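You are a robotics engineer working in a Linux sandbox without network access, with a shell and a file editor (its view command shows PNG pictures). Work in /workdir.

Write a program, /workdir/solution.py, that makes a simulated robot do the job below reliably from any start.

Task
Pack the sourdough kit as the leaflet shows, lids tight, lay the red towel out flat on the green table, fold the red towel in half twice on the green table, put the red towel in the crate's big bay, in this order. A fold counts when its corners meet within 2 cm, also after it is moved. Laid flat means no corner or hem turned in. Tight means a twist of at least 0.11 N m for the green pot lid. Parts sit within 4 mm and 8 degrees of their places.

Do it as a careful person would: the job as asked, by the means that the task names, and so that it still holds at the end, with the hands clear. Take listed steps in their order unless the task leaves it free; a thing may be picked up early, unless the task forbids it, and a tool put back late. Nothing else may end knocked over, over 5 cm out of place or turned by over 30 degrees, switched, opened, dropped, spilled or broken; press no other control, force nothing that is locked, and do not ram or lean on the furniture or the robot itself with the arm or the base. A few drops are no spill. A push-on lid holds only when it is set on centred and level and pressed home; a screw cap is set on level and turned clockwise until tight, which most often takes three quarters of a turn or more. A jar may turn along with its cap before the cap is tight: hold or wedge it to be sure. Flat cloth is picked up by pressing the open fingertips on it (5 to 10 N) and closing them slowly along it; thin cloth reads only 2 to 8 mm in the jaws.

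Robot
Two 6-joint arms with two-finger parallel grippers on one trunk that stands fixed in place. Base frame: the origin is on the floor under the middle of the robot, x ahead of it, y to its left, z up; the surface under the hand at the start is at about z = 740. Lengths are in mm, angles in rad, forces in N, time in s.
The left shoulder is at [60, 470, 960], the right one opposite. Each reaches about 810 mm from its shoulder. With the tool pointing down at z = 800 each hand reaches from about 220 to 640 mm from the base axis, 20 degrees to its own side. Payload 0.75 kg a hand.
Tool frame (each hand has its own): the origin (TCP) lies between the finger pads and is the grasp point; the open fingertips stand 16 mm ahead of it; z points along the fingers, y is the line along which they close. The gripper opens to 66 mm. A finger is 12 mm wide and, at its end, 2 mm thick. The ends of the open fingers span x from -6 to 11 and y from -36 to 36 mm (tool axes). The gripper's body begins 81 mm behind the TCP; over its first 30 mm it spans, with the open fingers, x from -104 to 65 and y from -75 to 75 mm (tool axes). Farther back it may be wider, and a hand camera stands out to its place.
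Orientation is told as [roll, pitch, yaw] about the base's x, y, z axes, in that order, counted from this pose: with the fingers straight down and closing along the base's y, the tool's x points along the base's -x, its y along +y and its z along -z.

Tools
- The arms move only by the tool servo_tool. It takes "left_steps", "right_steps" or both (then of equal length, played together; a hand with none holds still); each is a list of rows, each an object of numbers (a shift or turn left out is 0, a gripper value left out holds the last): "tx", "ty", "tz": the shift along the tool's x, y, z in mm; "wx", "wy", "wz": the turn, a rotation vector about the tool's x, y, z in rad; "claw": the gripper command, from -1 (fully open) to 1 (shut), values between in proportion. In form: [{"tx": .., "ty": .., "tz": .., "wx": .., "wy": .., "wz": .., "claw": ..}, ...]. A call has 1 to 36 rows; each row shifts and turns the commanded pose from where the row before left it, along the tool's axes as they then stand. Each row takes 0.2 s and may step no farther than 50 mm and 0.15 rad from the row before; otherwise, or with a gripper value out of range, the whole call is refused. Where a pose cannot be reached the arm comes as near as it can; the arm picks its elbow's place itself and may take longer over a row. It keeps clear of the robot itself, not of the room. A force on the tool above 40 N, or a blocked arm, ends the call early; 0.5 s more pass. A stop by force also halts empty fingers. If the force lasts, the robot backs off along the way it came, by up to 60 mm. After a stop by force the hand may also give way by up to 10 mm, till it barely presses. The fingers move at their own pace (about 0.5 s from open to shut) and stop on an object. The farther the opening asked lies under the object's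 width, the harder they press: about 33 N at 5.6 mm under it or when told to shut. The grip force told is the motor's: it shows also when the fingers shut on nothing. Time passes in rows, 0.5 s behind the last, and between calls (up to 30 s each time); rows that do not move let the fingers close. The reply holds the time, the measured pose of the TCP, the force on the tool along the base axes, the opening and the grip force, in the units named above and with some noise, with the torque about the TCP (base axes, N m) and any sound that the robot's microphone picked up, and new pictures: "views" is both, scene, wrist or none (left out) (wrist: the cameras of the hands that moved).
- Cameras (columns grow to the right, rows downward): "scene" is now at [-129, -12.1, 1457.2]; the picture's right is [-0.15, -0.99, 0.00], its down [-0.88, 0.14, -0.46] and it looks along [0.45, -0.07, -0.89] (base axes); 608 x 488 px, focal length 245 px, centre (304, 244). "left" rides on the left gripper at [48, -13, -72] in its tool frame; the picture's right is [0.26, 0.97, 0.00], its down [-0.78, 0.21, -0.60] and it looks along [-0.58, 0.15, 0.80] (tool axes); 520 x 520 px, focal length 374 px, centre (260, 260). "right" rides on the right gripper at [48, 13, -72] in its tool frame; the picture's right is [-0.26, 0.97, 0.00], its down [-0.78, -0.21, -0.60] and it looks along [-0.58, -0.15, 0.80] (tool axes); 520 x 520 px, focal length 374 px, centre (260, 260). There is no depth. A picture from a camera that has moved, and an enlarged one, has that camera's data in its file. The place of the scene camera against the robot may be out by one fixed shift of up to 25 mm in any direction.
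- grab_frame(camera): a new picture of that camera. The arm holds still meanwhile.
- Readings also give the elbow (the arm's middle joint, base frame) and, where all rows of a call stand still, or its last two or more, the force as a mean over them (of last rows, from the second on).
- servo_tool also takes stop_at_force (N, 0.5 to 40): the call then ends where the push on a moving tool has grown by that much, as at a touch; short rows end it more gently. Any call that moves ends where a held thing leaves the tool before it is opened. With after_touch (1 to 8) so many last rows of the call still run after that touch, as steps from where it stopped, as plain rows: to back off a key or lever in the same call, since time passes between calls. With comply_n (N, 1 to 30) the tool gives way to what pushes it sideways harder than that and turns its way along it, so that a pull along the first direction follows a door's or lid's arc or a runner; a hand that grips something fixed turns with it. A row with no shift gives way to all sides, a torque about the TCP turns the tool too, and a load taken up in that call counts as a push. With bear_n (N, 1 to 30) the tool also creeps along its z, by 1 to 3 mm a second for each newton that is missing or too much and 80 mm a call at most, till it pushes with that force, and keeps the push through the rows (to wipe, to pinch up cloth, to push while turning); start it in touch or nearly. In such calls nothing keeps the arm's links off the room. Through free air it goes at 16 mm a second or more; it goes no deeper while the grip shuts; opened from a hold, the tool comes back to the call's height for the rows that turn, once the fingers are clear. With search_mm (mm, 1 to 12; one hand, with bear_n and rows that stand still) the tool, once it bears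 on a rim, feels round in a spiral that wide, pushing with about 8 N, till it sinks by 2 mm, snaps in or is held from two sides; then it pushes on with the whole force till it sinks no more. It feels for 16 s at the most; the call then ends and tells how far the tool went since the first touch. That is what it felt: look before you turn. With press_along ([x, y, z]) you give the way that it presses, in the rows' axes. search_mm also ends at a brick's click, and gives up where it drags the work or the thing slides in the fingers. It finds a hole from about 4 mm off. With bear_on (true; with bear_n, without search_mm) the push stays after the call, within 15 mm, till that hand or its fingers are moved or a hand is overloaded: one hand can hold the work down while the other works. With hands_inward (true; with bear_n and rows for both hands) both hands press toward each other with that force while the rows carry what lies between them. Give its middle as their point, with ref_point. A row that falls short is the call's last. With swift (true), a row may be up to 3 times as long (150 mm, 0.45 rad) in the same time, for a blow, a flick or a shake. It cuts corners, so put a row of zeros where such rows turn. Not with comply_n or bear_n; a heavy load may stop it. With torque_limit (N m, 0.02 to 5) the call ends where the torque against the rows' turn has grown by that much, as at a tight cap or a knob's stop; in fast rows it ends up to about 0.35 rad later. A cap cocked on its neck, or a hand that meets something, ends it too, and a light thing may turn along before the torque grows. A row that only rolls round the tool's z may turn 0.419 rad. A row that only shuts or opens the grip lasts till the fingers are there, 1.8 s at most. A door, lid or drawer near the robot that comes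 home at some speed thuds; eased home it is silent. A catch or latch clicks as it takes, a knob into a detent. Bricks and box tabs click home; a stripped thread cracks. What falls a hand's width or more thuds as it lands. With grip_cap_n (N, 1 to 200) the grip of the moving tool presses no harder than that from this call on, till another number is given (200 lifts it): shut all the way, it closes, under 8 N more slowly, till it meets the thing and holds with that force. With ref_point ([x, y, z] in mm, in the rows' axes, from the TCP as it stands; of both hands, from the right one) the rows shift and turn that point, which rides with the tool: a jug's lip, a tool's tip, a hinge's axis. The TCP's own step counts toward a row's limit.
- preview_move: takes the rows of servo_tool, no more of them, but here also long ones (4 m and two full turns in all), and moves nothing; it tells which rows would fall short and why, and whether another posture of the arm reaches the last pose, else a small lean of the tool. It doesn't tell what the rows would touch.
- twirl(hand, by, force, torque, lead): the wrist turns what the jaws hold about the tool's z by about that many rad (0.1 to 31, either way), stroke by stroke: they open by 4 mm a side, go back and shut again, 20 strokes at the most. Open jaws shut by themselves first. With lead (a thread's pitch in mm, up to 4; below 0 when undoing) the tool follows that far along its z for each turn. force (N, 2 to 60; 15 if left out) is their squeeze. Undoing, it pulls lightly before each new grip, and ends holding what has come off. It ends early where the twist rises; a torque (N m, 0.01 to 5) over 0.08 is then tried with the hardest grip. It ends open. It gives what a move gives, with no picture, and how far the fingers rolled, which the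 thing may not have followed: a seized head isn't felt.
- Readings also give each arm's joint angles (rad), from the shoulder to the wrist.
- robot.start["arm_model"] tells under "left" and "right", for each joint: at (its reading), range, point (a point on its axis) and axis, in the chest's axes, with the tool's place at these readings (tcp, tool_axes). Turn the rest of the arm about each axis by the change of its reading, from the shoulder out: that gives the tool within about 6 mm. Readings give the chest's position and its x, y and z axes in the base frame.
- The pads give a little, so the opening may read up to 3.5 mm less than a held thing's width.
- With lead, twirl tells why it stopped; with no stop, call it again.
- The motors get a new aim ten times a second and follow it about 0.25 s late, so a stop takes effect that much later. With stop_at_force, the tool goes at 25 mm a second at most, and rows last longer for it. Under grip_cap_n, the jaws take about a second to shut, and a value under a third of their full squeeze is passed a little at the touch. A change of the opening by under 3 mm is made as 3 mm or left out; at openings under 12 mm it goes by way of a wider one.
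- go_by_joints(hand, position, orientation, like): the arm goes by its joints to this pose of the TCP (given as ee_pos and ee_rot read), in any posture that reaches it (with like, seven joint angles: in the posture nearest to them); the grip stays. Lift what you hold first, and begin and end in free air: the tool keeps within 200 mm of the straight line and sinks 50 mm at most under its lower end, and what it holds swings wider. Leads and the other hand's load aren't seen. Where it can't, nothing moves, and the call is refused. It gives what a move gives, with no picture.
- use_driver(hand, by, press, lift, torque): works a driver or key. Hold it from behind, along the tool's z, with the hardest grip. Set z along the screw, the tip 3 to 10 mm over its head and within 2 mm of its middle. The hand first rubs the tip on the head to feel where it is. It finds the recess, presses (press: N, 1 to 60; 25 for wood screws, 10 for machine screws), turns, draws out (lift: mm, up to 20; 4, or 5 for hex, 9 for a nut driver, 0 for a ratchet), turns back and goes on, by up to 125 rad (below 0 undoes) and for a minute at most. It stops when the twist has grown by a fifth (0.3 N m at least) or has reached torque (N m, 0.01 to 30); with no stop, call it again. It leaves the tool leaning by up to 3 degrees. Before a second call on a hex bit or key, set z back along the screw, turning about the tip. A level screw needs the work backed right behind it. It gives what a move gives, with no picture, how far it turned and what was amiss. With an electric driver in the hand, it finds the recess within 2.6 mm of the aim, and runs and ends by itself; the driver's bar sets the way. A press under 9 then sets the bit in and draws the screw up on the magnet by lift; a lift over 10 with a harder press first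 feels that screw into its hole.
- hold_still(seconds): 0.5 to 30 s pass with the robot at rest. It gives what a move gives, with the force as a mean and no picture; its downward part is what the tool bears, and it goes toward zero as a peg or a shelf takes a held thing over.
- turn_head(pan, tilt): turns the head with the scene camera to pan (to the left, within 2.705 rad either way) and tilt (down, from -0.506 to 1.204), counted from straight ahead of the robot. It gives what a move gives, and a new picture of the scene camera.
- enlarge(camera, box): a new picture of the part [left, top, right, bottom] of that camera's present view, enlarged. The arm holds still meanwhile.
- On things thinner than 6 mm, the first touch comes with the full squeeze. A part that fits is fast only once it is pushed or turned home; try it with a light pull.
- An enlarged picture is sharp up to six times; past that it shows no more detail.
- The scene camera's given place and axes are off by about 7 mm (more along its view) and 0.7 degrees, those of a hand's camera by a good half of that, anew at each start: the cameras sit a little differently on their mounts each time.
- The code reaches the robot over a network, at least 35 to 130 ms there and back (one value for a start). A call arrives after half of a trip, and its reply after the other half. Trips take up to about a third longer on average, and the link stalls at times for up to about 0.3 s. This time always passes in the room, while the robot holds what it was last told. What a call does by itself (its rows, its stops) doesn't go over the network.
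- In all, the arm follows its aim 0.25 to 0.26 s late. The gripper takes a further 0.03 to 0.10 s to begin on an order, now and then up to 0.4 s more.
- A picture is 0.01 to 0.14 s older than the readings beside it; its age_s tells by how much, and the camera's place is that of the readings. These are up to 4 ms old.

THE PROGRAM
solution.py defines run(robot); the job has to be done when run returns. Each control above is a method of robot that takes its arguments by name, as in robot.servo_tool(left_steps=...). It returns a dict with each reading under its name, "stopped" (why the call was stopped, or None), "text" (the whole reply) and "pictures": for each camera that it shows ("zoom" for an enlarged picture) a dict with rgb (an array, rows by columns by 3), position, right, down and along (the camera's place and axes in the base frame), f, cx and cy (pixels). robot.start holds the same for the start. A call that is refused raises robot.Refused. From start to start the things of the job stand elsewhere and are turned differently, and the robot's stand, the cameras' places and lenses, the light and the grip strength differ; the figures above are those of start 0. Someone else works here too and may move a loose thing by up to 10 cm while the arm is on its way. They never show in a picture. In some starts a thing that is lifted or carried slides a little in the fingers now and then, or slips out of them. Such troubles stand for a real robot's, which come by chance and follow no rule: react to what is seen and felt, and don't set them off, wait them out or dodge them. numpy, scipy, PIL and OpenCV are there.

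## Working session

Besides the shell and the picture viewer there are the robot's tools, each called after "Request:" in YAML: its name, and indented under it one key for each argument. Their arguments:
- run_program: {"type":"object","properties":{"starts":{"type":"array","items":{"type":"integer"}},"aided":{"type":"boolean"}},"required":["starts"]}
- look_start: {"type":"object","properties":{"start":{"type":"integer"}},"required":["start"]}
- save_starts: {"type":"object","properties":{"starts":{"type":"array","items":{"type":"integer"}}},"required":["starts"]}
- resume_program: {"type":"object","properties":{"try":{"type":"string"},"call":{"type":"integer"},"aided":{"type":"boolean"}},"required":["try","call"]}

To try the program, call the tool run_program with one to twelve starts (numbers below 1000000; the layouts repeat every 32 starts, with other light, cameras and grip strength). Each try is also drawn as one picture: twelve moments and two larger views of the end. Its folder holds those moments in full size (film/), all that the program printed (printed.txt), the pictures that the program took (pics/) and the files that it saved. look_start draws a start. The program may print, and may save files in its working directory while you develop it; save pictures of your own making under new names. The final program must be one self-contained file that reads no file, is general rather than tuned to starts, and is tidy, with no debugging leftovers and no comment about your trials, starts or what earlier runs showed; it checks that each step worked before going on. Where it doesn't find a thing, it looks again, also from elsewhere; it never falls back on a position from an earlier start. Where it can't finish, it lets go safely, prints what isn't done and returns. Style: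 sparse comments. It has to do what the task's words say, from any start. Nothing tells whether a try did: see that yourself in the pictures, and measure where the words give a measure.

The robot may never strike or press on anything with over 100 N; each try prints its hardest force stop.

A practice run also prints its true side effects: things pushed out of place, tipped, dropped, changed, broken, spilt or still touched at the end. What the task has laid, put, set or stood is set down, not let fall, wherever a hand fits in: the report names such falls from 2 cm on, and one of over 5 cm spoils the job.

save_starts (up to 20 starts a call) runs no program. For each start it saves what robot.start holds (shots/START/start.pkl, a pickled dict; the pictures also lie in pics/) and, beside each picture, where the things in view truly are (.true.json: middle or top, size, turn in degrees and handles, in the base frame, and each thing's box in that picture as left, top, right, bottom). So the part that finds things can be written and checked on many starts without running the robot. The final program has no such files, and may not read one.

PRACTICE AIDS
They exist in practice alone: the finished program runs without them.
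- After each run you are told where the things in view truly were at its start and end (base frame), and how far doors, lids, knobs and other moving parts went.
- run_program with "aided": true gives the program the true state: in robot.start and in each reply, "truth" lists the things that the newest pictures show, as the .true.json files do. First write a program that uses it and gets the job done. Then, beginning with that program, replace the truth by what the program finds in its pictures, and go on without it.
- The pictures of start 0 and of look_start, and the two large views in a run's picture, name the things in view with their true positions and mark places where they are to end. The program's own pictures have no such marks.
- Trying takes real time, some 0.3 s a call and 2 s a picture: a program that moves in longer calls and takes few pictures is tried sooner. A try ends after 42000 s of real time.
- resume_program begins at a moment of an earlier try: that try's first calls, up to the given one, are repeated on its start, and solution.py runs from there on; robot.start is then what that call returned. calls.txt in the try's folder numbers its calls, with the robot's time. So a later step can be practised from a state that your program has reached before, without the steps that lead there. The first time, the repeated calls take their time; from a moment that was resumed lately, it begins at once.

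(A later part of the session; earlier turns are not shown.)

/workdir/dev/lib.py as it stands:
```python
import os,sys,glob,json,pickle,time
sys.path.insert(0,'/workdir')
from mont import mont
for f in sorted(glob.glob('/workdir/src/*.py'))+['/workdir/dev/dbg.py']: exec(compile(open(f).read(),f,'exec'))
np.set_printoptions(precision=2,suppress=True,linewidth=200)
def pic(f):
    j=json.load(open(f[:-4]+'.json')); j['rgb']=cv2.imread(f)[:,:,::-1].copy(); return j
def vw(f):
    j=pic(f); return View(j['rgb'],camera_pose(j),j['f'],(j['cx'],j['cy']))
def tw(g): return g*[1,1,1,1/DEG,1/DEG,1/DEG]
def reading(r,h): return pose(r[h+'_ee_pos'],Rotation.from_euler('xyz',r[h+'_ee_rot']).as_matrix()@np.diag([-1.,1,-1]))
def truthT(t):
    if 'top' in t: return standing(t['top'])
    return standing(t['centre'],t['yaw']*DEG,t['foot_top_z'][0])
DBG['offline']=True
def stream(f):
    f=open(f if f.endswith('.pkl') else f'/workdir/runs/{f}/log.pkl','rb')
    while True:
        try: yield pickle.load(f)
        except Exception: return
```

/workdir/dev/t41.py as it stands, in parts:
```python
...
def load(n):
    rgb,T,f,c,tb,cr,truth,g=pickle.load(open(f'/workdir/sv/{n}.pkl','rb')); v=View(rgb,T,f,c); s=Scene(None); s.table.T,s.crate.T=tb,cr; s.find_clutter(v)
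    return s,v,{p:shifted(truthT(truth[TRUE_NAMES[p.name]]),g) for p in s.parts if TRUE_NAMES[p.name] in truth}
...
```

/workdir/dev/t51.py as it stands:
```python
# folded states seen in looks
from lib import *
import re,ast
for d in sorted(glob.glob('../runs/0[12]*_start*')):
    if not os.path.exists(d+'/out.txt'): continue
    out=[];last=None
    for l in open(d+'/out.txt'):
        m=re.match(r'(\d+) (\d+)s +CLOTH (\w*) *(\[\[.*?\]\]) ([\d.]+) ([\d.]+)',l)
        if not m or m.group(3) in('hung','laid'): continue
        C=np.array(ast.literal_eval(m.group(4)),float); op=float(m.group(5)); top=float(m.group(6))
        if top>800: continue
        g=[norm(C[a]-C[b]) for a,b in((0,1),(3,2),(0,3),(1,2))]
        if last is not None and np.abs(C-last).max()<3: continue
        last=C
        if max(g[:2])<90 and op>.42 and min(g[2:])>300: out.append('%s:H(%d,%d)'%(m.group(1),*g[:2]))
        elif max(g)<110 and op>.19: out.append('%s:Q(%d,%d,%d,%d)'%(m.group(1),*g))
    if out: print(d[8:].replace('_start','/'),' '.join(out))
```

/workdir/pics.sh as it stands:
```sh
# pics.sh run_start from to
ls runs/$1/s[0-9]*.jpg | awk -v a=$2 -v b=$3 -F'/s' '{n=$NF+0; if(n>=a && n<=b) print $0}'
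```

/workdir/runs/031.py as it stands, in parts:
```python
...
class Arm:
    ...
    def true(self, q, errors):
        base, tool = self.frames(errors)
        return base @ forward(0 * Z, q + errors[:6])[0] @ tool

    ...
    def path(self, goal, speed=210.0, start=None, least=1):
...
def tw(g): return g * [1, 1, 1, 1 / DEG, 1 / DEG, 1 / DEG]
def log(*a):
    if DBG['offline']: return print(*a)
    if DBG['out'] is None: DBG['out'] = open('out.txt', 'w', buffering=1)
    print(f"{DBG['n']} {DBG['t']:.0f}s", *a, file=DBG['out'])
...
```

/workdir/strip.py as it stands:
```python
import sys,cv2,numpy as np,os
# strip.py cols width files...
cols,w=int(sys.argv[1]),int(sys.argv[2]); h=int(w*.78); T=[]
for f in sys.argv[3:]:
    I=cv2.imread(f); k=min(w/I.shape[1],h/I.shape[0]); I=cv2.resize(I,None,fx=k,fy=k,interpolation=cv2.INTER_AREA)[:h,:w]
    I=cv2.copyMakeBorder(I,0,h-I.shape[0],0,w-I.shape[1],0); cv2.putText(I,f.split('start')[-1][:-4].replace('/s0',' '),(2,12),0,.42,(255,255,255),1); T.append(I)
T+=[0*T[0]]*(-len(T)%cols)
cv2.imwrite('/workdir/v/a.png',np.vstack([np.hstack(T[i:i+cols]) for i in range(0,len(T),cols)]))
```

View /workdir/v/a.png

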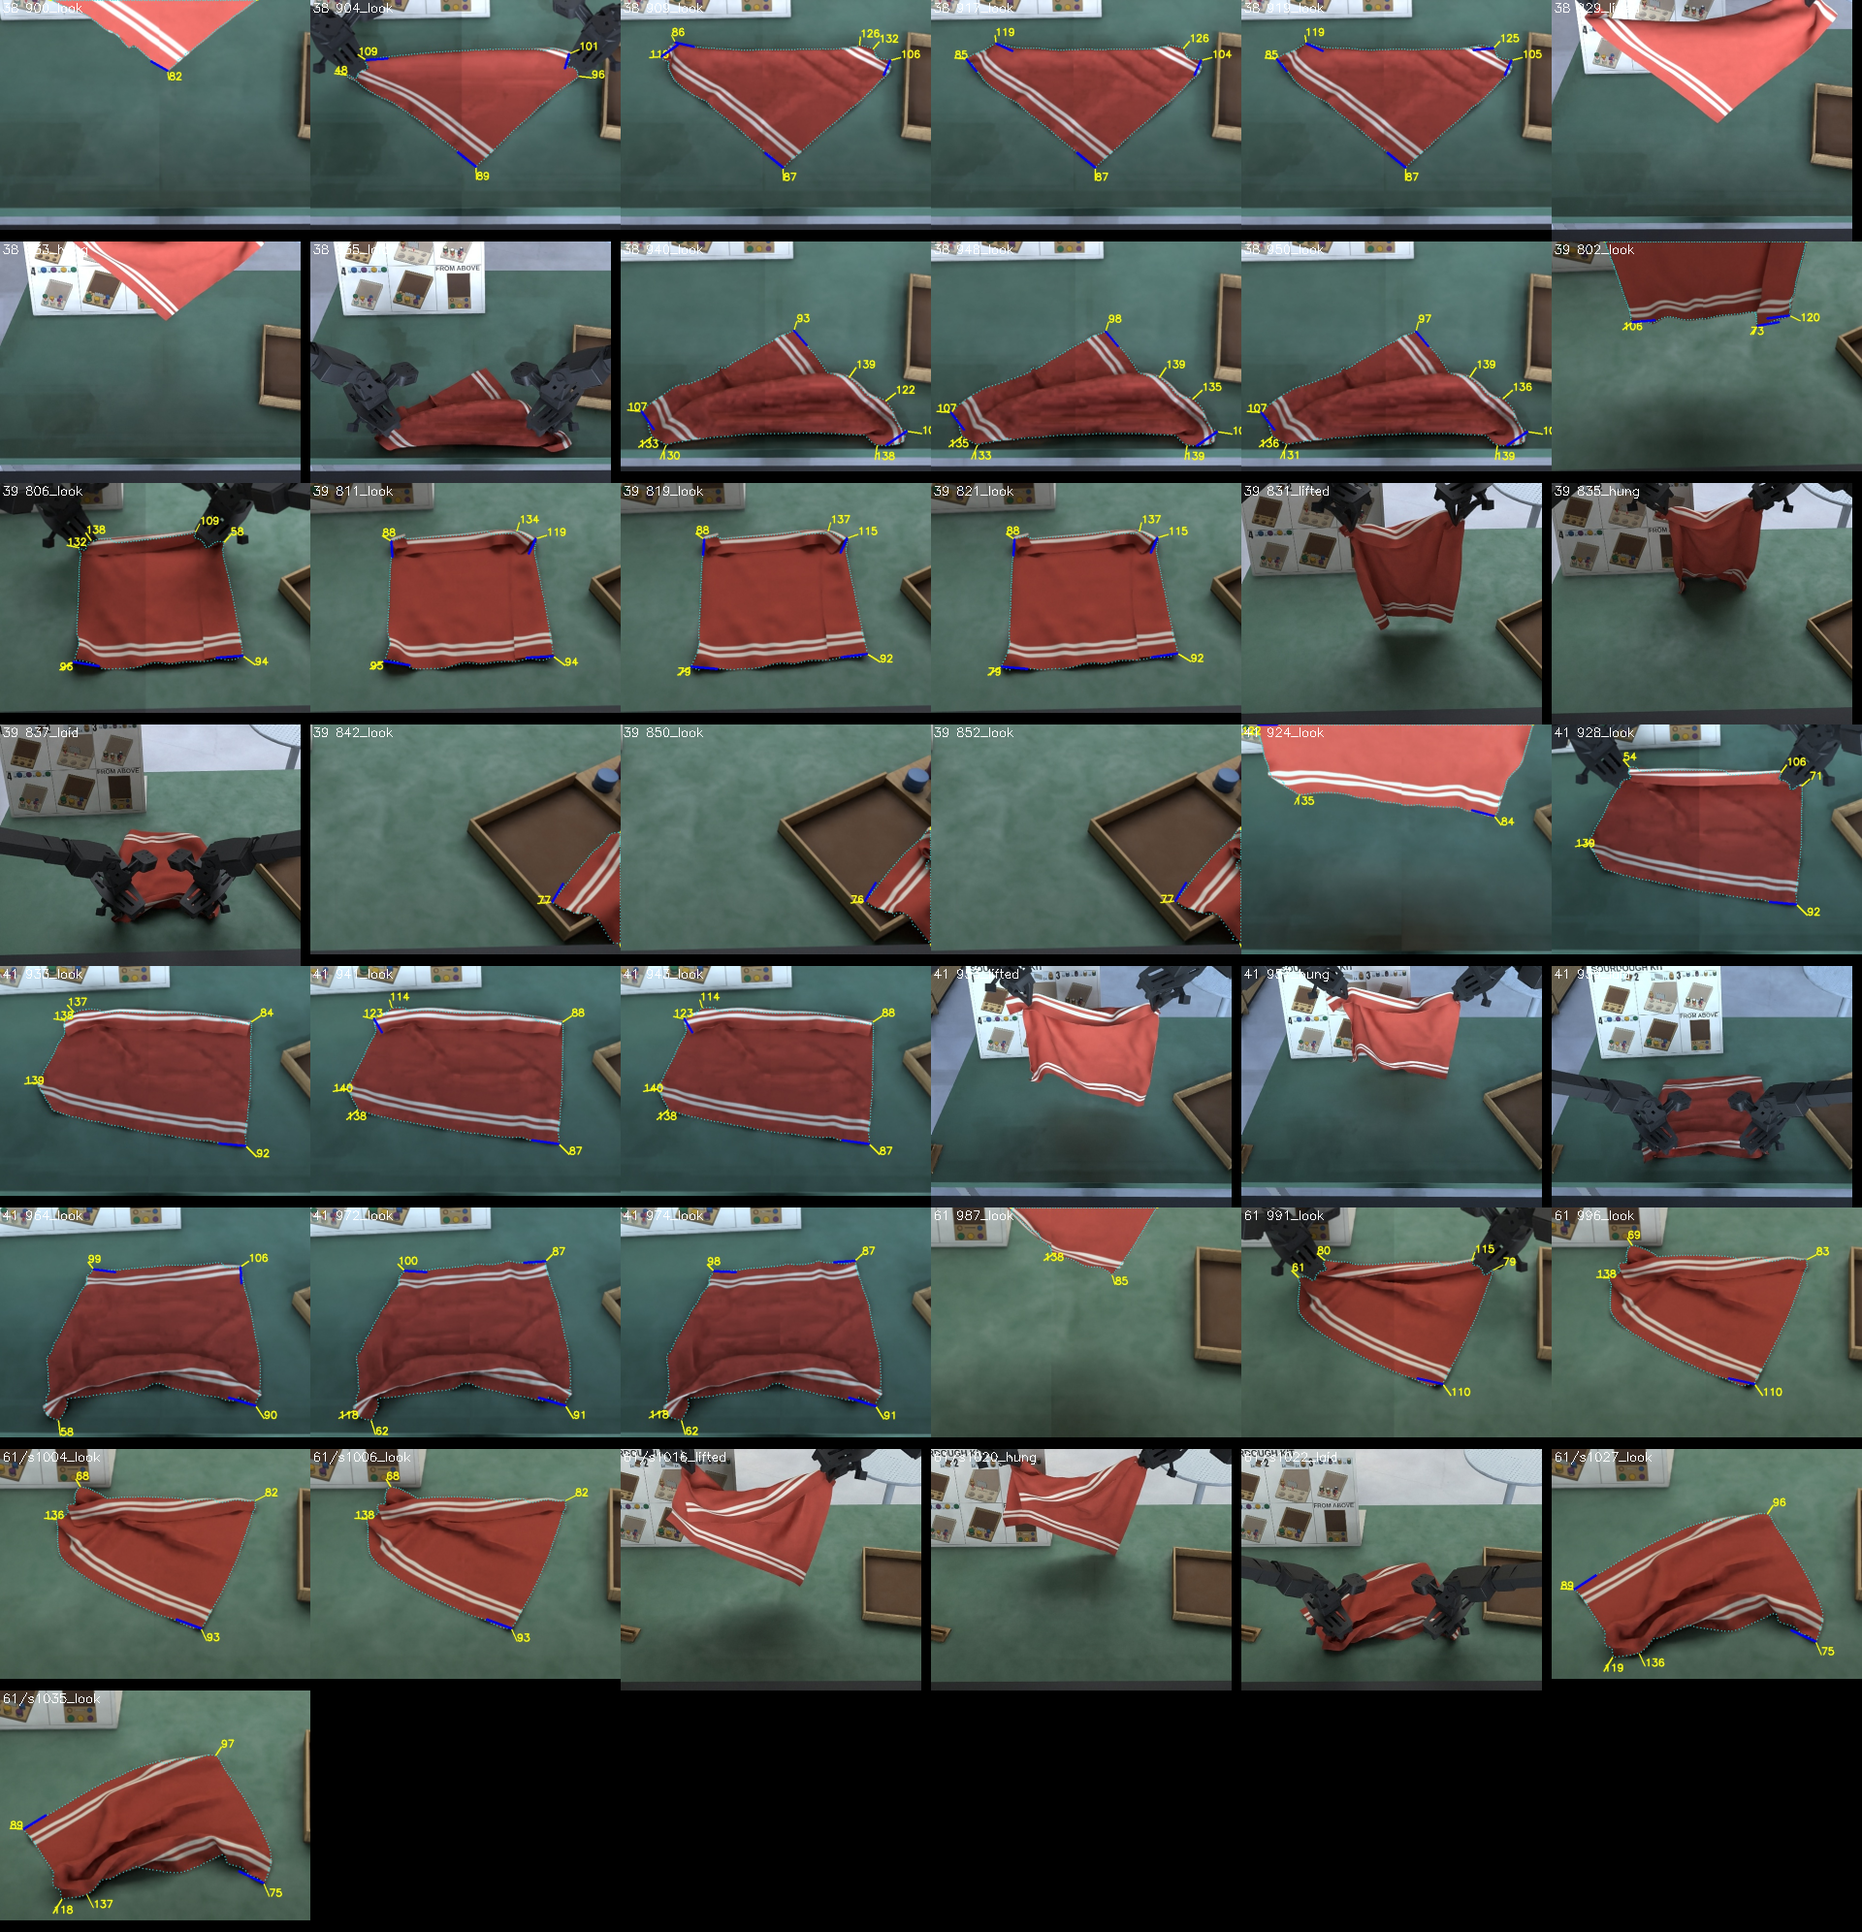

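```bash
cd /workdir && python3 - <<'E'
import pickle,os,time,glob
for d in ['022_start1','023_start1','024_start10','025_start10','026_start10','027_start10','028_start10','029_start10','030_start10','031_start48']:
    f=open('runs/%s/log.pkl'%d,'rb'); L=[]
    try:
        while 1: L.append(pickle.load(f))
    except Exception: pass
    ts=[l[2]['time_s'] for l in L if 'time_s' in l[2]]
    print(d,len(L),'sim %.0f-%.0f'%(ts[0],ts[-1]),'real %.0f'%L[-1][3],'end',time.strftime('%d %H:%M',time.gmtime(os.path.getmtime('runs/%s/calls.txt'%d))), open('runs/%s/out.txt'%d).readline().strip()[:80])
E
ls -l --time-style=+%d_%H:%M runs/*.py dev/x*.py | awk '{print $6,$7}' | tr '\n' ';'; python3 dev/t51.py 031 2>&1 | tail -12 | cut -c1-200
```

```text
022_start1 18 sim 1-25 real 53 end 01 00:00 5 9s 0 0 right hand would fall short: row 24 (row 24: the arm would meet the oth
023_start1 91 sim 306-473 real 3816 end 01 00:00 0 0s RESUME 021_start1:162 304.8
024_start10 86 sim 314-438 real 4114 end 01 00:00 0 0s RESUME 021_start10:172 312.6
025_start10 110 sim 314-479 real 1760 end 01 00:00 0 0s RESUME 021_start10:172 312.6
026_start10 156 sim 314-529 real 2776 end 01 00:00 0 0s RESUME 021_start10:172 312.6
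027_start10 121 sim 314-494 real 2144 end 01 00:00 0 0s RESUME 021_start10:172 312.6
028_start10 609 sim 4-958 real 6588 end 01 00:00 0 0s START 10 50.0
029_start10 27 sim 314-346 real 3075 end 01 00:00 0 0s RESUME 021_start10:172 312.6
030_start10 237 sim 314-768 real 6191 end 01 00:00 0 0s RESUME 021_start10:172 312.6
031_start48 1654 sim 4-2464 real 9934 end 01 00:00 10 6s   find green pot [0.73, 0.5]
03_20:25 dev/x1.py;04_11:40 dev/x10.py;04_15:09 dev/x11.py;04_09:17 dev/x2.py;04_15:09 dev/x2_028.py;04_00:32 dev/x3.py;03_22:10 dev/x4.py;03_22:29 dev/x5.py;03_23:35 dev/x6.py;04_03:30 dev/x7.py;04_03:34 dev/x8.py;04_15:09 dev/x9.py;03_16:57 runs/013.py;03_20:25 runs/014.py;03_21:05 runs/015.py;04_00:26 runs/019.py;04_00:35 runs/021.py;04_09:20 runs/028.py;04_12:41 runs/029.py;04_12:50 runs/030.py;04_15:12 runs/031.py;
```

```bash
cd /workdir && python3 - <<'E'
import pickle,os,time,glob,numpy as np
for d in ['024_start10','025_start10','027_start10','029_start10','030_start10','028_start10','031_start48','031_start44']:
    f=open('runs/%s/log.pkl'%d,'rb'); L=[]
    try:
        while 1: L.append(pickle.load(f))
    except Exception: pass
    by={}
    prev=L[0][3]; pt=None
    n0={'031_start48':905,'031_start44':675}.get(d,1); n1={'031_start48':1166,'031_start44':861}.get(d,len(L))
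    for i in range(n0,n1):
        l=L[i]; dt=l[3]-L[i-1][3]; ds=l[2].get('time_s',0)-L[i-1][2].get('time_s',0)
        b=by.setdefault(l[0],[0,0,0]); b[0]+=1; b[1]+=dt; b[2]+=ds
    print(d,'first call %.0f'%L[0][3],{k:(v[0],int(v[1]),int(v[2])) for k,v in by.items()})
E
cat dev/t51.py | head -20
```

```text
024_start10 first call 2608 {'enlarge': (14, 16, -3833), 'servo_tool': (71, 1489, 3519)}
025_start10 first call 18 {'enlarge': (38, 48, -4058), 'servo_tool': (69, 1691, 5058), 'grab_frame': (2, 1, -834)}
027_start10 first call 14 {'enlarge': (46, 56, -6469), 'servo_tool': (72, 2072, 7014), 'grab_frame': (2, 2, -858)}
029_start10 first call 2616 {'enlarge': (12, 16, -3345), 'servo_tool': (11, 302, 2015), 'hold_still': (3, 141, 1016)}
030_start10 first call 16 {'servo_tool': (153, 6047, 17555), 'enlarge': (80, 123, -15864), 'grab_frame': (3, 3, -2004)}
028_start10 first call 7 {'turn_head': (1, 3, 1), 'hold_still': (1, 1, 1), 'grab_frame': (12, 11, -1073), 'enlarge': (210, 214, -39327), 'servo_tool': (384, 6350, 40394)}
031_start48 first call 7 {'enlarge': (93, 126, -54887), 'servo_tool': (163, 2428, 56449), 'grab_frame': (5, 8, -1562)}
031_start44 first call 7 {'enlarge': (61, 62, -30019), 'servo_tool': (123, 2007, 30019), 'grab_frame': (2, 2, 0)}
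# folded states seen in looks
from lib import *
import re,ast
for d in sorted(glob.glob('../runs/0[12]*_start*')):
    if not os.path.exists(d+'/out.txt'): continue
    out=[];last=None
    for l in open(d+'/out.txt'):
        m=re.match(r'(\d+) (\d+)s +CLOTH (\w*) *(\[\[.*?\]\]) ([\d.]+) ([\d.]+)',l)
        if not m or m.group(3) in('hung','laid'): continue
        C=np.array(ast.literal_eval(m.group(4)),float); op=float(m.group(5)); top=float(m.group(6))
        if top>800: continue
        g=[norm(C[a]-C[b]) for a,b in((0,1),(3,2),(0,3),(1,2))]
        if last is not None and np.abs(C-last).max()<3: continue
        last=C
        if max(g[:2])<90 and op>.42 and min(g[2:])>300: out.append('%s:H(%d,%d)'%(m.group(1),*g[:2]))
        elif max(g)<110 and op>.19: out.append('%s:Q(%d,%d,%d,%d)'%(m.group(1),*g))
    if out: print(d[8:].replace('_start','/'),' '.join(out))
```

```bash
cd /workdir/dev && sed -i "s#'../runs/0\[12\]\*_start\*'#'../runs/%s_start*' % sys.argv[1]#" t51.py && python3 t51.py '03*' | cut -c1-300; cd ..; cat src/30_kin.py; sed -n 1,95p src/10_geom.py
```

```text
030/10 48:H(7,7) 72:H(21,5) 86:H(19,5) 102:H(17,25) 124:Q(43,14,11,20) 133:Q(41,14,12,17) 228:Q(49,25,27,12) 237:Q(45,22,24,14)
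031/34 1072:H(12,8) 1080:H(12,10) 1108:Q(18,15,21,9) 1117:Q(19,14,22,8) 1124:Q(19,10,13,3) 1130:Q(17,15,20,7) 1135:Q(18,15,19,7) 1190:Q(14,43,34,3) 1199:Q(19,44,31,2) 1206:Q(18,27,24,5) 1212:Q(13,36,20,4) 1217:Q(14,37,21,3) 1314:Q(17,41,21,4)
031/44 805:H(16,5) 836:Q(38,20,8,41) 844:Q(38,21,8,41) 850:Q(32,19,5,39) 856:Q(37,19,8,40) 861:Q(37,21,8,40)
031/48 1037:H(1,8) 1069:Q(2,14,18,33) 1077:Q(1,12,18,31) 1083:Q(5,10,5,17) 1089:Q(2,11,15,26) 1094:Q(1,11,17,28) 1147:Q(2,6,22,16) 1155:Q(6,6,14,13) 1161:Q(3,5,21,21) 1166:Q(3,4,21,17) 1259:Q(4,4,22,16) 1538:H(22,51)
031/50 989:H(8,9) 997:H(8,9) 1023:Q(37,9,3,42) 1032:Q(37,9,3,42) 1039:Q(25,9,5,29) 1045:Q(35,8,2,41) 1125:Q(32,11,9,31) 1134:Q(28,11,9,27) 1141:Q(19,3,10,15) 1147:Q(29,11,7,29) 1152:Q(31,13,8,33) 1355:Q(31,12,8,32)
031/53 881:H(5,9) 889:H(4,7)
031/55 902:H(7,3) 934:Q(33,10,27,7) 942:Q(34,11,27,7) 948:Q(22,5,16,5) 954:Q(32,8,27,6)
031/61 1550:H(25,20) 1559:H(23,20)
# ---------------------------------------------------------------- arm geometry

UPPER = np.array([59.4, 0, 300.0])
LINKS = (0 * Z, UPPER, 300 * Z, 0 * Z, 199.7 * Z, 0 * Z)
AXES = (Z, Y, Y, Z, Y, Z)
REACH = 602.0


def forward(shoulder, q):
    """The tool pose and its Jacobian."""
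    p, R, joints = shoulder, np.eye(3), []
    for axis, link, angle in zip(AXES, LINKS, q):
        joints.append((p, R @ axis))
        R = R @ spin(axis * angle)
        p = p + R @ link
    return pose(p, R), np.array([np.r_[np.cross(axis, p - at), axis] for at, axis in joints]).T


def wrist(T):
    return carry(T, -LINKS[4])


def backward(shoulder, T):
    w = wrist(T) - shoulder
    a, b = norm(UPPER), norm(LINKS[2])
    d = min(norm(w), a + b - 0.01)
    rise = np.arccos((a * a + d * d - b * b) / (2 * a * d))
    bend = np.arccos((d * d - a * a - b * b) / (2 * a * b))
    crook = np.arctan2(UPPER[0], UPPER[2])
    q = [bearing(w), np.arctan2(norm(w[:2]), w[2]) - rise - crook, bend + crook]
    R = (spin(q[0] * Z) @ spin((q[1] + q[2]) * Y)).T @ T[:3, :3]
    return np.array(q + [bearing(R[:, 2]), np.arccos(np.clip(R[2, 2], -1, 1)), np.arctan2(R[2, 1], -R[2, 0])])


def weight_moments(q):
    """Roughly what each joint bears of the arm's weight, in N m."""
    T, J = forward(0 * Z, q)
    hand = J[2] + np.cross(J[3:].T, -110 * T[:3, 2])[:, 2]
    upper, fore = (spin(q[1] * Y) @ UPPER)[0], 300 * np.sin(q[1] + q[2])
    return (-7 * hand + [0, 12 * upper + 4 * fore, 4 * fore, 0, 0, 0]) / 1000
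"""Packs the sourdough kit, lays out and folds the red towel and puts it in the crate's bay."""
import collections
import contextlib
import itertools

import cv2
import numpy as np
from scipy import ndimage, stats
from scipy.spatial import cKDTree
from scipy.spatial.transform import Rotation

TABLE = 740.0
DEG = np.pi / 180
X, Y, Z = np.eye(3)
norm = np.linalg.norm


class Trouble(Exception):
    """A step did not work."""


# ---------------------------------------------------------------- geometry

def first(option):
    return option[0]


def spin(vector):
    return cv2.Rodrigues(np.asarray(vector, float))[0]


def pose(p=(0, 0, 0), R=np.eye(3)):
    T = np.eye(4)
    T[:3, :3], T[:3, 3] = R, p
    return T


def standing(xy, yaw=0.0, z=TABLE):
    return pose([xy[0], xy[1], z], spin(yaw * Z))


def inverse(T):
    return pose(-T[:3, :3].T @ T[:3, 3], T[:3, :3].T)


def carry(T, points):
    return np.asarray(points, float) @ T[:3, :3].T + T[:3, 3]


def shifted(T, by):
    return pose(T[:3, 3] + by, T[:3, :3])


def nudged(T, twist):
    return pose(T[:3, 3] + twist[:3], spin(twist[3:]) @ T[:3, :3])


def gap(A, B):
    return np.r_[B[:3, 3] - A[:3, 3], Rotation.from_matrix(B[:3, :3] @ A[:3, :3].T).as_rotvec()]


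def unit(v):
    v = np.asarray(v, float)
    return v / (norm(v, axis=-1, keepdims=True) + 1e-12)


def wrap(angle):
    return (angle + np.pi) % (2 * np.pi) - np.pi


def bearing(v):
    return np.arctan2(v[1], v[0])


def heading(angle):
    return np.array([np.cos(angle), np.sin(angle), 0.0])


def tilt(T):
    return np.arccos(np.clip(T[2, 2], -1, 1))


def settled(T, place):
    """The pose at that place, turned about its z as nearly like T as can be."""
    return place @ pose(R=spin(bearing(T[:3, 0] @ place[:3, :3]) * Z))


def spread(*sigmas):
    """Covariance of a twist from three deviations in mm and three in degrees."""
    return np.diag((np.array(sigmas, float) * [1, 1, 1, DEG, DEG, DEG] + 1e-5) ** 2)


def downward(yaw, lean=0.0):
    """Tool axes with the fingers pointing down, leaning toward the bearing yaw."""
    return spin(yaw * Z) @ spin((np.pi - lean) * Y)
```

```bash
cd /workdir && python3 strip.py 4 480 runs/031_start48/s1083_ploughed_left.jpg runs/031_start48/s1089_ploughed_left.jpg runs/031_start44/s0850_ploughed_left.jpg runs/031_start44/s0856_ploughed_left.jpg $(bash pics.sh 031_start44 905 960 | grep -v ploughed | head -4) $(bash pics.sh 031_start55 1005 1060 | grep -v ploughed | head -4)  $(bash pics.sh 031_start53 889 945 | grep -v ploughed | sed -n 2,6p | grep -v lifted)
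```

```text
(no output)
```

View /workdir/v/a.png

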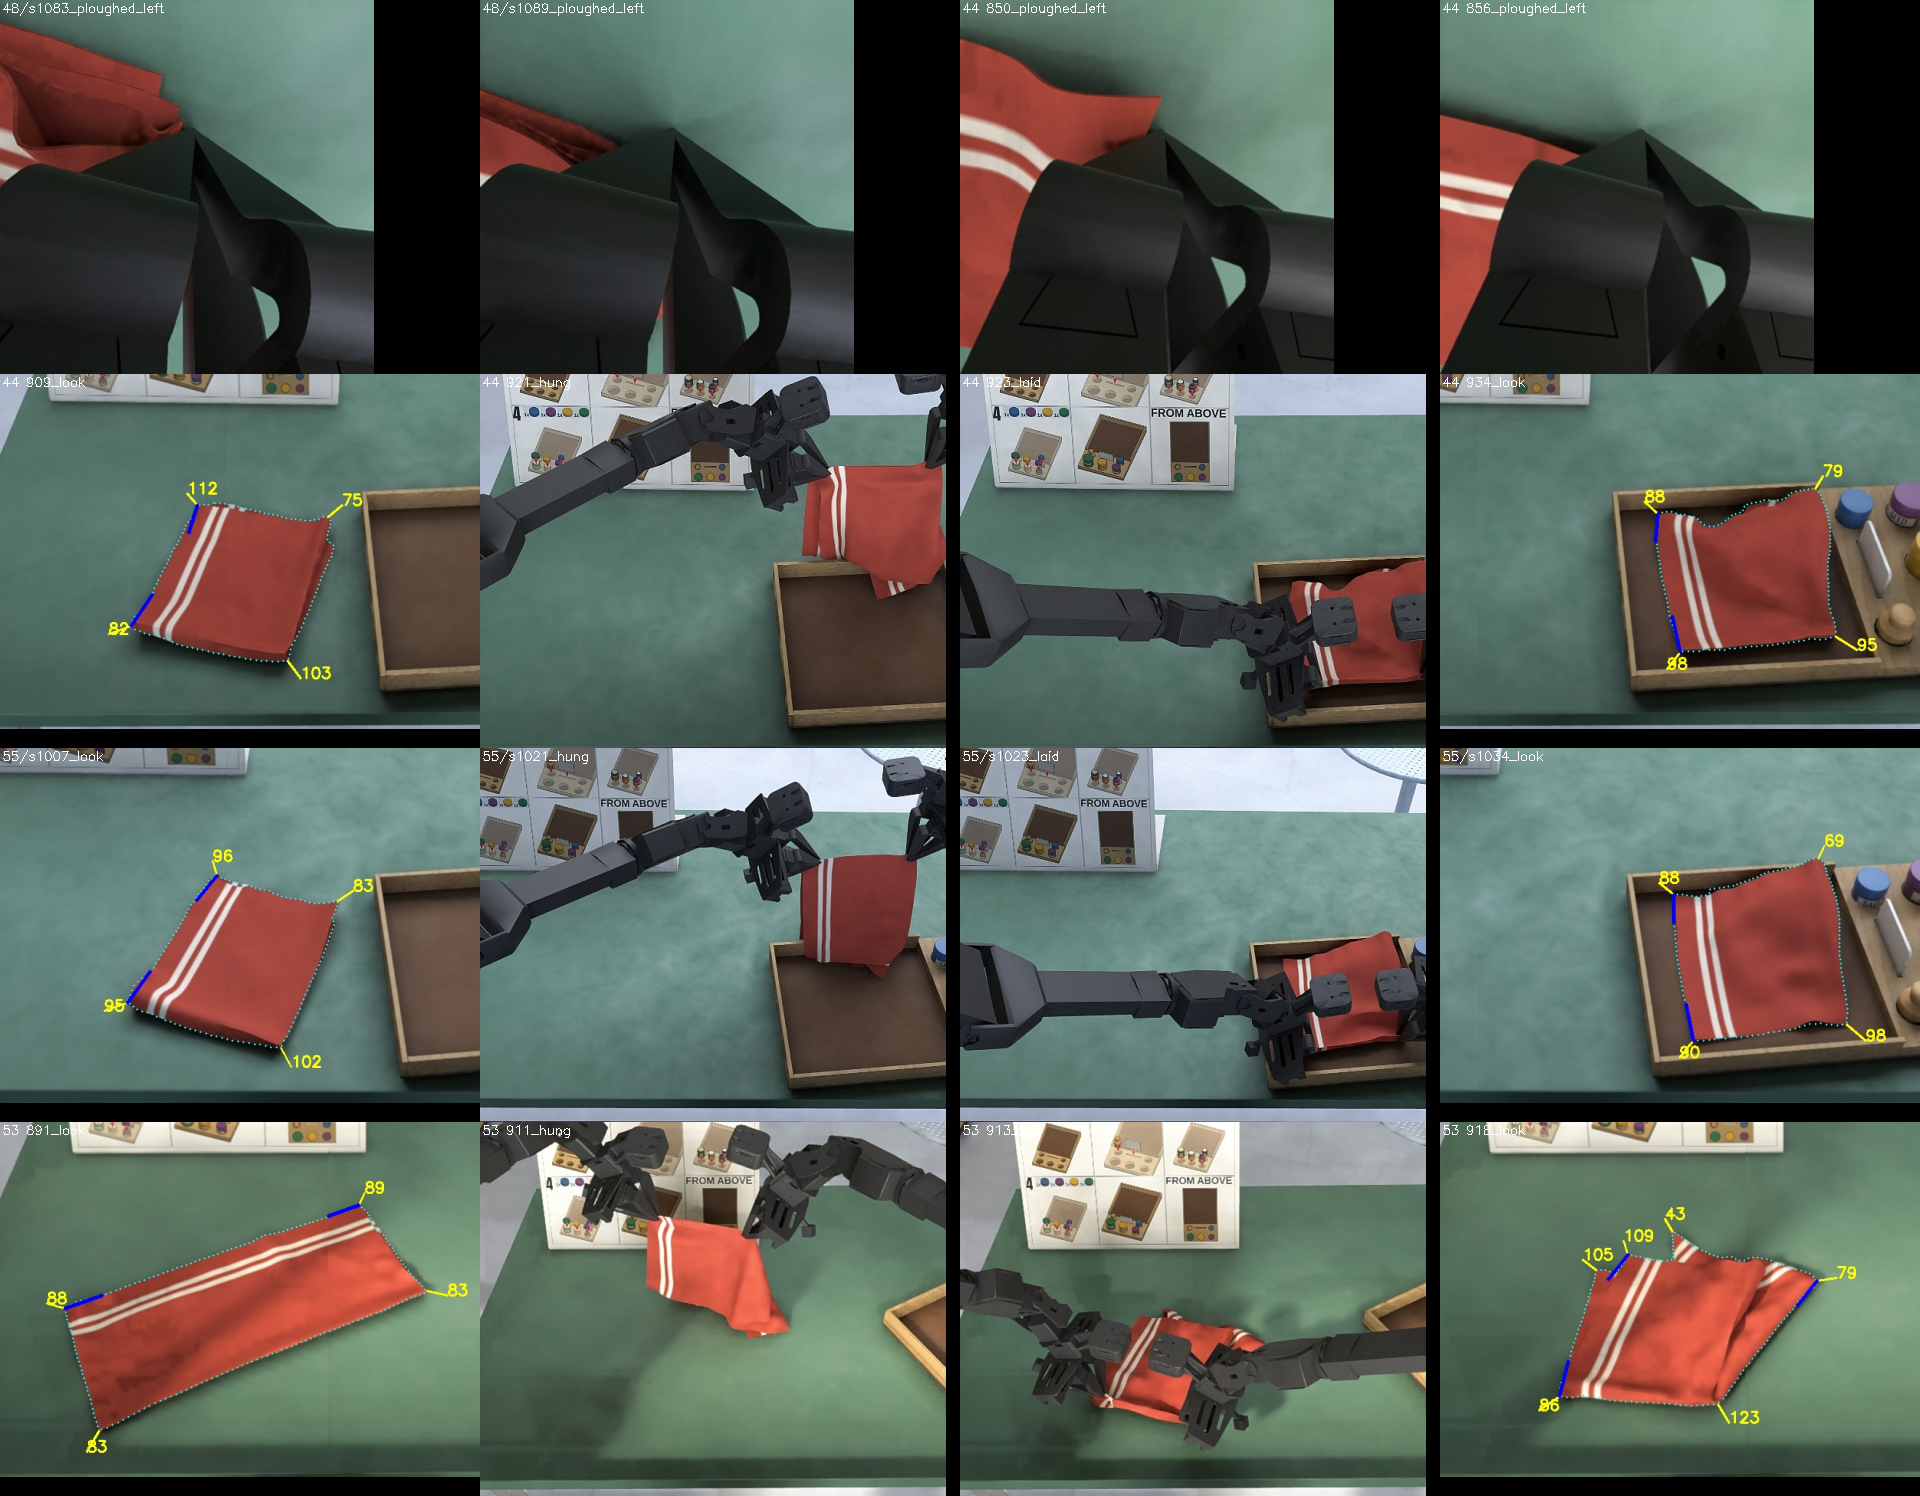

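```bash
cd /workdir && python3 - <<'E'
import json,glob
for s in range(32):
    f=glob.glob('shots/%d/pics/*scene*.true.json'%s)
    if not f: continue
    T=json.load(open(f[0])); T=T if isinstance(T,list) else T.get('things',T)
    D={t['name']:t for t in T}
    if s==0: print(list(D)); print([t for t in T if 'leaf' in t['name']])
    lf=[t for t in T if 'leaf' in t['name']][0]; tb=D['green table']; c=D['sourdough kit crate']; tw=D.get('red towel',{}); r=[t for t in T if 'rest' in t['name']]
    print(s,'edge',tb['top'][0]-350,'ty',tb['top'][1],'leaf',[int(v) for v in lf['centre'][:2]],lf.get('yaw'),'crate',[int(v) for v in c['centre'][:2]],int(c['yaw']),'towel',[int(v) for v in tw.get('centre',[0,0])[:2]],'rest',[int(v) for v in r[0]['centre'][:2]] if r else None)
E
sed -n 1,329p src/50_scene.py | grep -n "def \|^class" 
```

```text
['sourdough kit crate', 'starter pot', 'flour pot', 'seed pot', 'salt pot', 'round flour brush', 'small bowl scraper', 'green pot lid', 'yellow pot lid', 'purple pot lid', 'blue pot lid', 'red towel', 'green table', "crate's big bay", 'scraper rest']
[]
11:def disk(radius):
15:def morph(mask, operation, radius):
19:def cells(points):
23:def footprint(points):
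28:class Scene:
31:    def __init__(self, rig):
52:    def known(self):
55:    def on_table(self, points, margin=0.0):
58:    def overview(self):
63:    def find_table(self, pan, nod):
80:    def best_place(self, view, thing, guesses, reach=24):
99:    def find_crate(self, view):
113:    def follow_crate(self):
117:    def ground(self, point):
124:    def postures(self, view, part, pixel, fallen):
137:    def find_part(self, view, part, pixels=None, trust=0.1):
155:    def find_rest(self, view):
165:    def find_clutter(self, view):
178:    def check_seat(self, view, part):
186:    def look_around(self):
198:    def survey(self, handled=None):
212:    def search(self):
228:    def sight(self, arm, target=None, view=None):
271:    def check_hold(self, arm, view):
286:    def follow_moved_crate(self):
293:    def check_blade(self, arm):
311:    def calibrate(self):Traceback (most recent call last):
  File "<stdin>", line 8, in <module>
IndexError: list index out of range
```

```bash
cd /workdir && sed -n 1,175p src/50_scene.py
```

```text
# ---------------------------------------------------------------- what is on the table

POTS = (('green', 52, 62), ('yellow', 47, 56), ('purple', 42, 50), ('blue', 37, 44))
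CELL = 4.0
GRID = np.stack(np.meshgrid(np.arange(140, 1080, CELL), np.arange(-920, 800, CELL), TABLE, indexing='ij'), -1)[:, :, 0]
STILL = spread(.4, .4, 0, 0, 0, .1)
LOOSE = spread(12, 12, 0, 0, 0, 8)
HALF_TURN = pose(R=spin(np.pi * Z))


def disk(radius):
    return cv2.getStructuringElement(cv2.MORPH_ELLIPSE, (2 * radius + 1,) * 2)


def morph(mask, operation, radius):
    return cv2.morphologyEx(np.uint8(mask), operation, disk(radius)) > 0


def cells(points):
    return np.clip(np.rint((points[..., :2] - GRID[0, 0, :2]) / CELL), 0, np.array(GRID.shape[:2]) - 1).astype(np.int32)


def footprint(points):
    hull = cv2.convexHull(cells(points)[:, ::-1].copy())
    return cv2.fillConvexPoly(np.zeros(GRID.shape[:2], np.float32), hull, 1.0)


class Scene:
    """The things on the table, as last seen."""

    def __init__(self, rig):
        self.rig = rig
        self.table, self.crate = Table(), Crate()
        self.pots, self.lids = [], []
        for (tint, width, height), (x, y, _) in zip(POTS, Crate.HOLES):
            r = width / 2
            self.pots.append(Thing(tint + ' pot', tint, [drum(r + .1, .4, height - 14), drum(r - 2.6, 20, height - 1.3)],
                                   [((0, 0, height), r - 4.6)], pose([x, y, Crate.FLOOR])))
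            self.lids.append(Thing(tint + ' lid', tint, [drum(r + .85, 0, 14.5)],
                                   seat=pose([x, y, Crate.FLOOR + height - 11])))
        self.brush = Thing('brush', 'wood', [drum(18.3, .4, 22), drum(19, 22, 31.5), drum(12.5, 42, 53.5)],
                           seat=pose([*Crate.HOLES[4][:2], Crate.FLOOR]))
        self.scraper = Thing('scraper', 'white', [block((-40, -2, 0), (40, 2, 60))],
                             seat=pose(Crate.SLOT + Crate.FLOOR * Z))
        self.rest = Thing('scraper rest', 'wood', [block((-40, -20, 0), (40, 20, 6)), block((-36, -7, 6), (36, 7, 18))])
        self.rest.width, self.rest.turns = 14, 1
        self.parts = [self.scraper, self.brush] + self.pots + self.lids
        self.packed = []
        self.towel = self.leaflet = self.home = None

    @property
    def known(self):
        return [thing for thing in [self.crate, self.rest] + self.parts if thing.T is not None]

    def on_table(self, points, margin=0.0):
        return (np.abs(carry(inverse(self.table.T), points)[..., :2]) < self.table.solids[0][1][:2] - margin).all(-1)

    def overview(self):
        low, high, _ = self.table.solids[0]
        corners = [[x, y, z] for x, z in ((low[0] - 15, 0), (high[0], 45)) for y in (low[1] - 20, high[1] + 20)]
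        return self.rig.overview(carry(self.table.T, corners), 1080)

    def find_table(self, pan, nod):
        """Finds the table and the crate, and from their edges the scene camera's true pose."""
        self.rig.face(pan, nod)
        head = self.rig.head
        patches = blobs(morph(sample(head.tint('table'), head.project(GRID)) > 0.5, cv2.MORPH_OPEN, 3), 10000)
        if not patches:
            raise Trouble('the green table is not in view')
        low, high = np.percentile(GRID[patches[0]], (0.5, 99.5), axis=0)
        self.table.T = standing([high[0] - 345, (low[1] + high[1]) / 2])
        view = self.overview()
        doubt, free = spread(1, 1, 20, 1.5, 1.5, 1.5), spread(80, 80, 0, 0, 0, 0)
        align(view, {self.table: free}, (), doubt, (40, 30, 20, 10, 6, 3), head.T)
        self.find_crate(view)
        align(view, {self.table: free, self.crate: LOOSE}, [self.crate], doubt, (4, 2, 2), head.T)
        head.T = view.T
        return view

    def best_place(self, view, thing, guesses, reach=24):
        """Tries the guessed poses and leaves the thing at the best; returns how well it fits there."""
        options = []
        others = self.known
        for thing.T in guesses:
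            score, shift = match(view, [(thing.tint, trace(view, thing, others))], reach)
            middle = thing.middle
            options.append((score, shifted(thing.T, view.onto(view.project(middle) + shift, middle[2]) - middle)))
        fits = []
        for score, thing.T in sorted(options, key=lambda option: -option[0])[:4]:
            found = align(view, {thing: LOOSE}, others)[0][thing]
            if thing is self.crate:
                fits.append(((score + found) / 2, thing.T))
            else:
                found = align(view, {thing: LOOSE}, others, reaches=(2, 2), any_edge=True)[0][thing]
                fits.append(((score + 3 * found) / 4 * overlap(view, thing, others), thing.T))
        score, thing.T = max(fits, key=first, default=(0, None))
        return score

    def find_crate(self, view):
        warm = (np.abs(view.chroma - np.float32([.28, -.42])) < (.21, .32)).all(2).astype(np.float32)
        plan = (sample(warm, view.project(GRID + 18 * Z)) > 0.5) & self.on_table(GRID)
        guesses = []
        for patch in blobs(morph(ndimage.binary_fill_holes(plan), cv2.MORPH_OPEN, 4), 2000)[:1]:
            centre, (a, b), angle = cv2.minAreaRect(np.float32(GRID[patch][:, :2]))
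            guesses = [standing(centre, (angle + 90 * (a > b) + half + more) * DEG)
                       for half in (0, 180) for more in (-4, -2, 0, 2, 4)]
        if self.crate.T is not None:
            guesses.append(self.crate.T)
        if self.best_place(view, self.crate, guesses) < 0.35:
            raise Trouble('the crate is not in view')
        self.follow_crate()

    def follow_crate(self):
        for part in self.packed:
            part.T = self.crate.T @ part.seat

    def ground(self, point):
        """The height of what lies under the point."""
        x, y, _ = carry(inverse(self.crate.T), point)
        if abs(x) < 126 and abs(y) < 195:
            return TABLE + (Crate.DECK if y < -65 else Crate.FLOOR)
        return TABLE + 3 * (self.towel[tuple(cells(point))] > 30)

    def postures(self, view, part, pixel, fallen):
        """The poses in which the part may stand or lie where that pixel shows it."""
        rise = part.width / 2 if fallen else part.height / 2 + 6 * (part is self.scraper and not part.was_held)
        z = TABLE + Crate.DECK
        for _ in range(2):
            z = min(z, self.ground(view.onto(pixel, z + rise)))
        middle = view.onto(pixel, z + rise)
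        if not self.on_table(middle) or any(norm(other.middle - middle) < 30 for other in self.known
                                            if other.tint == part.tint and other is not self.crate):
            return []
        yaws = range(-180, 0, 15) if not part.is_round else range(0, 360, 20) if fallen else [0]
        return [part.posed(middle, yaw * DEG, fallen) for yaw in yaws]

    def find_part(self, view, part, pixels=None, trust=0.1):
        """Looks for the part where it was, and standing or lying at the pixels or at any patch of its tint."""
        options = [({'wood': 0.48, 'white': 0.33}.get(part.tint, 0.24), None)]
        if pixels is None:
            marked = morph(view.tint(part.tint) > 0.5, cv2.MORPH_OPEN, 1)
            sizes, centres = cv2.connectedComponentsWithStats(np.uint8(marked))[2:]
            pixels = centres[(sizes[:, 4] > 120) & (sizes[:, 4] < 15000)]
        if part.T is not None:
            options.append((self.best_place(view, part, [part.T], 30) + trust, part.T))
        for fallen in (False, True)[:1 + (part.height > 20)]:
            part.T = None
            guesses = [T for pixel in pixels for T in self.postures(view, part, pixel, fallen)]
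            if part.was_held and part in self.parts and not fallen:
                guesses.append(self.crate.T @ part.seat)
            options.append((self.best_place(view, part, guesses) - fallen * (0.04 if part.was_held else 0.15), part.T))
        log('  find', part.name, [round(float(o[0]), 2) for o in options[1:]])  #DBG
        part.T = max(options, key=first)[1]

    def find_rest(self, view):
        """Its home is where it last stood with the scraper in it."""
        blade, before = self.scraper.T, self.rest.T
        if blade is not None and not self.scraper.was_held and tilt(blade) < 0.5:
            self.rest.T = self.home = shifted(blade, -6 * Z)
        elif before is not None:
            self.find_part(view, self.rest)
            found = before if self.rest.T is None else self.rest.T
            self.rest.T = found if found[:3, 0] @ before[:3, 0] > 0 else found @ HALF_TURN

    def find_clutter(self, view):
        """Estimates the heights of the towel and of the leaflet, which leans away from its foot."""
        inside = self.on_table(GRID, 12)
        self.towel = np.zeros(GRID.shape[:2], np.float32)
        red = (sample(view.tint('red'), view.project(GRID + 12 * Z)) > 0.5) & inside
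        for patch in blobs(morph(red, cv2.MORPH_CLOSE, 4), 300):
            self.towel[patch] = np.minimum(15 + 1.5 * CELL * ndimage.distance_transform_edt(patch), 60)[patch]
        self.leaflet = np.zeros_like(self.towel)
        white = (sample(view.tint('white'), view.project(GRID)) > 0.5) & inside
        for patch in blobs(morph(morph(white, cv2.MORPH_CLOSE, 1), cv2.MORPH_OPEN, 2), 1200):
            behind = np.cumsum(footprint(GRID[patch]), axis=0) * CELL
```

```bash
cd /workdir && sed -n 175,227p src/50_scene.py; grep -n "def push_crate_aside" -B48 -A50 src/60_kit.py | cut -d- -f2- | sed 's/^[0-9]*://'
```

```text
            behind = np.cumsum(footprint(GRID[patch]), axis=0) * CELL
            self.leaflet = np.maximum(self.leaflet, np.minimum(2.8 * behind, 280), dtype=np.float32)

    def check_seat(self, view, part):
        """Takes a part off the packed ones if it clearly lies somewhere else."""
        self.find_part(view, part, trust=0.35)
        if part.T is not None and norm(part.middle - carry(self.crate.T @ part.seat, part.height / 2 * Z)) > 35:
            log('UNPACKED', part.name)  #DBG
            self.packed.remove(part)
        self.follow_crate()

    def look_around(self):
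        """A picture of the table that shows the crate, with the head turned anew if need be."""
        if self.table.T is not None:
            with contextlib.suppress(Trouble):
                view = self.overview()
                self.find_crate(view)
                return view
        for pan, nod in ((0.0, 0.85), (-0.25, 0.95), (0.25, 0.75)):
            with contextlib.suppress(Trouble):
                return self.find_table(pan, nod)
        raise Trouble('the green table with the crate is nowhere to be seen')

    def survey(self, handled=None):
        """Looks at the whole table with the arms out of the way."""
        self.rig.park()
        view = self.look_around()
        self.find_clutter(view)
        if handled in self.packed:
            self.check_seat(view, handled)
        wanted = [part for part in self.pots + self.lids + [self.brush, self.scraper] if part not in self.packed]
        for part in wanted:
            self.find_part(view, part)
        align(view, {part: LOOSE for part in wanted if part.T is not None}, self.known)
        self.find_rest(view)
        show('survey', view, self.known + [self.table], self.known)  #DBG

    def search(self):
        """Looks for the parts that the scene camera misses through the hands' cameras."""
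        for (x, y), arm in itertools.product(((300, 330), (270, 60), (480, 220), (480, 520)), self.rig.arms):
            missing = [part for part in self.parts if part.T is None]
            if not missing:
                return
            spot = np.array([x, arm.sign * y, 1030])
            self.rig.park([other for other in self.rig.arms if other is not arm])
            arm.go(reaching(arm, spot, downward(arm.radial(spot))), rest=2)
            view = arm.picture()
            Fingers(arm.width).mask(view)
            view.T = arm.tool @ arm.mount
            for part in missing:
                self.find_part(view, part)
            show('search', view, self.known, self.known)  #DBG

                    path = path + [C @ grasp]
                    if (not scene.on_table(carry(C, base)).all() or arm.strain(path[-1]) > 0.8
                            or relief.depths(carry(C, rim) + Z)[1] > room):
                        break
                    pushed = way @ unit(carry(C, -30 * Y) - path[-1][:3, 3])
                    options.append((effort / 2 + distance * (1.3 + 0.3 * pushed) + 6 * shortfall(dragged(C, (x, y, 0), -12 * way)), path))
        if not options:
            raise Trouble('the crate cannot be drawn nearer')
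        return min(options, key=first)[1]

    def drag_crate(self, shortfall, base=0.9 * CRATE_CORNERS):
        scene, arm, crate = self.scene, self.rig.right, self.scene.crate
        path, before = self.plan_drag(shortfall, base), crate.T
        log('drag', path[0][:3, 3], tw(gap(path[0], path[-1])), shortfall(crate.T), shortfall(path[-1] @ inverse(path[0]) @ crate.T), 'crate to', (path[-1] @ inverse(path[0]) @ crate.T)[:3, 3])  #DBG
        arm.grip(34)
        Relief(scene).travel({arm: shifted(path[0], 40 * Z)})
        if scene.sight(arm, crate)[crate] < 0.3 or norm(crate.foot - before[:3, 3]) > 10:
            raise Trouble('the crate is no longer where it was')
        path = [crate.T @ inverse(before) @ T for T in path]
        arm.go(shifted(path[0], 12 * Z), speed=70)
        if arm.lower(path[0], stride=5, push=8) > 6:
            raise Trouble('the fingers do not pass the wall of the crate')
        arm.grip(0, 3)
        self.rig.follow({arm: path + [shifted(path[-1], (path[-1] - path[-2])[:3, 3] / 3)]}, touching=True)
        log('drawn', arm.miss(path[-1]), arm.width, self.rig.reply['right_ft_force'])  #DBG
        arm.go(arm.tool, touching=True)
        arm.grip(20)
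        self.release(arm)

    def place_crate(self, places):
        """Drags the crate till it stands at one of these places, each given by x, y and yaw."""
        def shortfall(C):
            beyond = max(norm((carry(C, Crate.BAY) - self.rig.right.shoulder)[:2]) - 540, 0)
            return beyond + np.hypot(norm(goals[:, :2] - C[:2, 3], axis=1), 230 * wrap(goals[:, 2] - bearing(C[:3, 0]))).min()

        goals = np.array([place for place in places if self.scene.on_table(carry(standing(place, place[2]), CRATE_BASE), 8).all()])
        for tolerance in range(18, 44, 2):
            if shortfall(self.scene.crate.T) < tolerance:
                return
            try:
                self.drag_crate(shortfall, CRATE_BASE)
            except Trouble as trouble:
                log('TROUBLE', trouble)  #DBG
                self.let_go()
            self.scene.survey()
            truth(self.scene.crate)  #DBG
        raise Trouble('the crate does not go where it is needed')

    def push_crate_aside(self):
        """Makes room for the towel, with the bay toward it and within reach."""
        limit = max(self.scene.table.foot[1] - 245, -210)
        self.place_crate([(x, y - carry(standing((0, 0), yaw), CRATE_CORNERS)[:, 1].max(), yaw)
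                          for x in range(455, 560, 15) for y in limit - np.arange(0, 70, 15) for yaw in np.arange(-9, 28, 3) * DEG])

    def fetch_crate(self):
        """Brings the bay where both hands reach it, with the pots to its right."""
        self.place_crate([(395 + 2.3 * slant, -229, slant * DEG) for slant in range(4, 19, 2)])

    def move_rest(self, places, is_done):
        rest, arm = self.scene.rest, self.rig.left
        for _ in range(6):
            if rest.T is None or is_done(rest.T):
                return
            try:
                relief = self.relief(rest)
                options = [(*self.transfer(relief, arm, rest, rest.T, place), place) for place in places]
                _, hold, place = min(options, key=lambda option: option[0] - option[2][:3, 3] @ ASIDE)
                if self.take(arm, rest, hold):
                    self.put_down(arm, place)
            except Trouble as trouble:
                log('TROUBLE', trouble)  #DBG
                self.let_go()
            self.scene.survey()
            truth(rest)  #DBG
        raise Trouble('the scraper rest cannot be moved')

    def set_rest_aside(self):
        """Takes the scraper's rest out of the towel's way."""
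        near, left, _ = carry(self.scene.table.T, [-350, 600, 0])
        corner = np.array([max(near + 55, 295), min(left - 32, 500), TABLE])
        places = [standing(corner + (x, -22 * abs(np.sin(yaw)), 0), yaw) for x in (0, 70, 140) for yaw in np.arange(8) * np.pi / 4]
        self.move_rest(places, lambda T: T[:3, 3] @ ASIDE > min(corner @ ASIDE - 30, 240))

    def put_rest_back(self):
        home = self.scene.home
        self.move_rest([home], lambda T: norm(gap(home, T)[:3]) < 15 and norm(gap(home, T)[3:]) < 10 * DEG)

    def fetch(self, part):
        """Gets the part into the right hand, by way of the table where one hand cannot do it."""
        for _ in range(8):
            if part is self.scene.scraper:
                if self.pass_scraper():
                    return
                continue
            arm, hold, spot = self.next_hop(part)
            if self.take(arm, part, hold):
                if spot is None:
                    return
                self.put_down(arm, spot)
```

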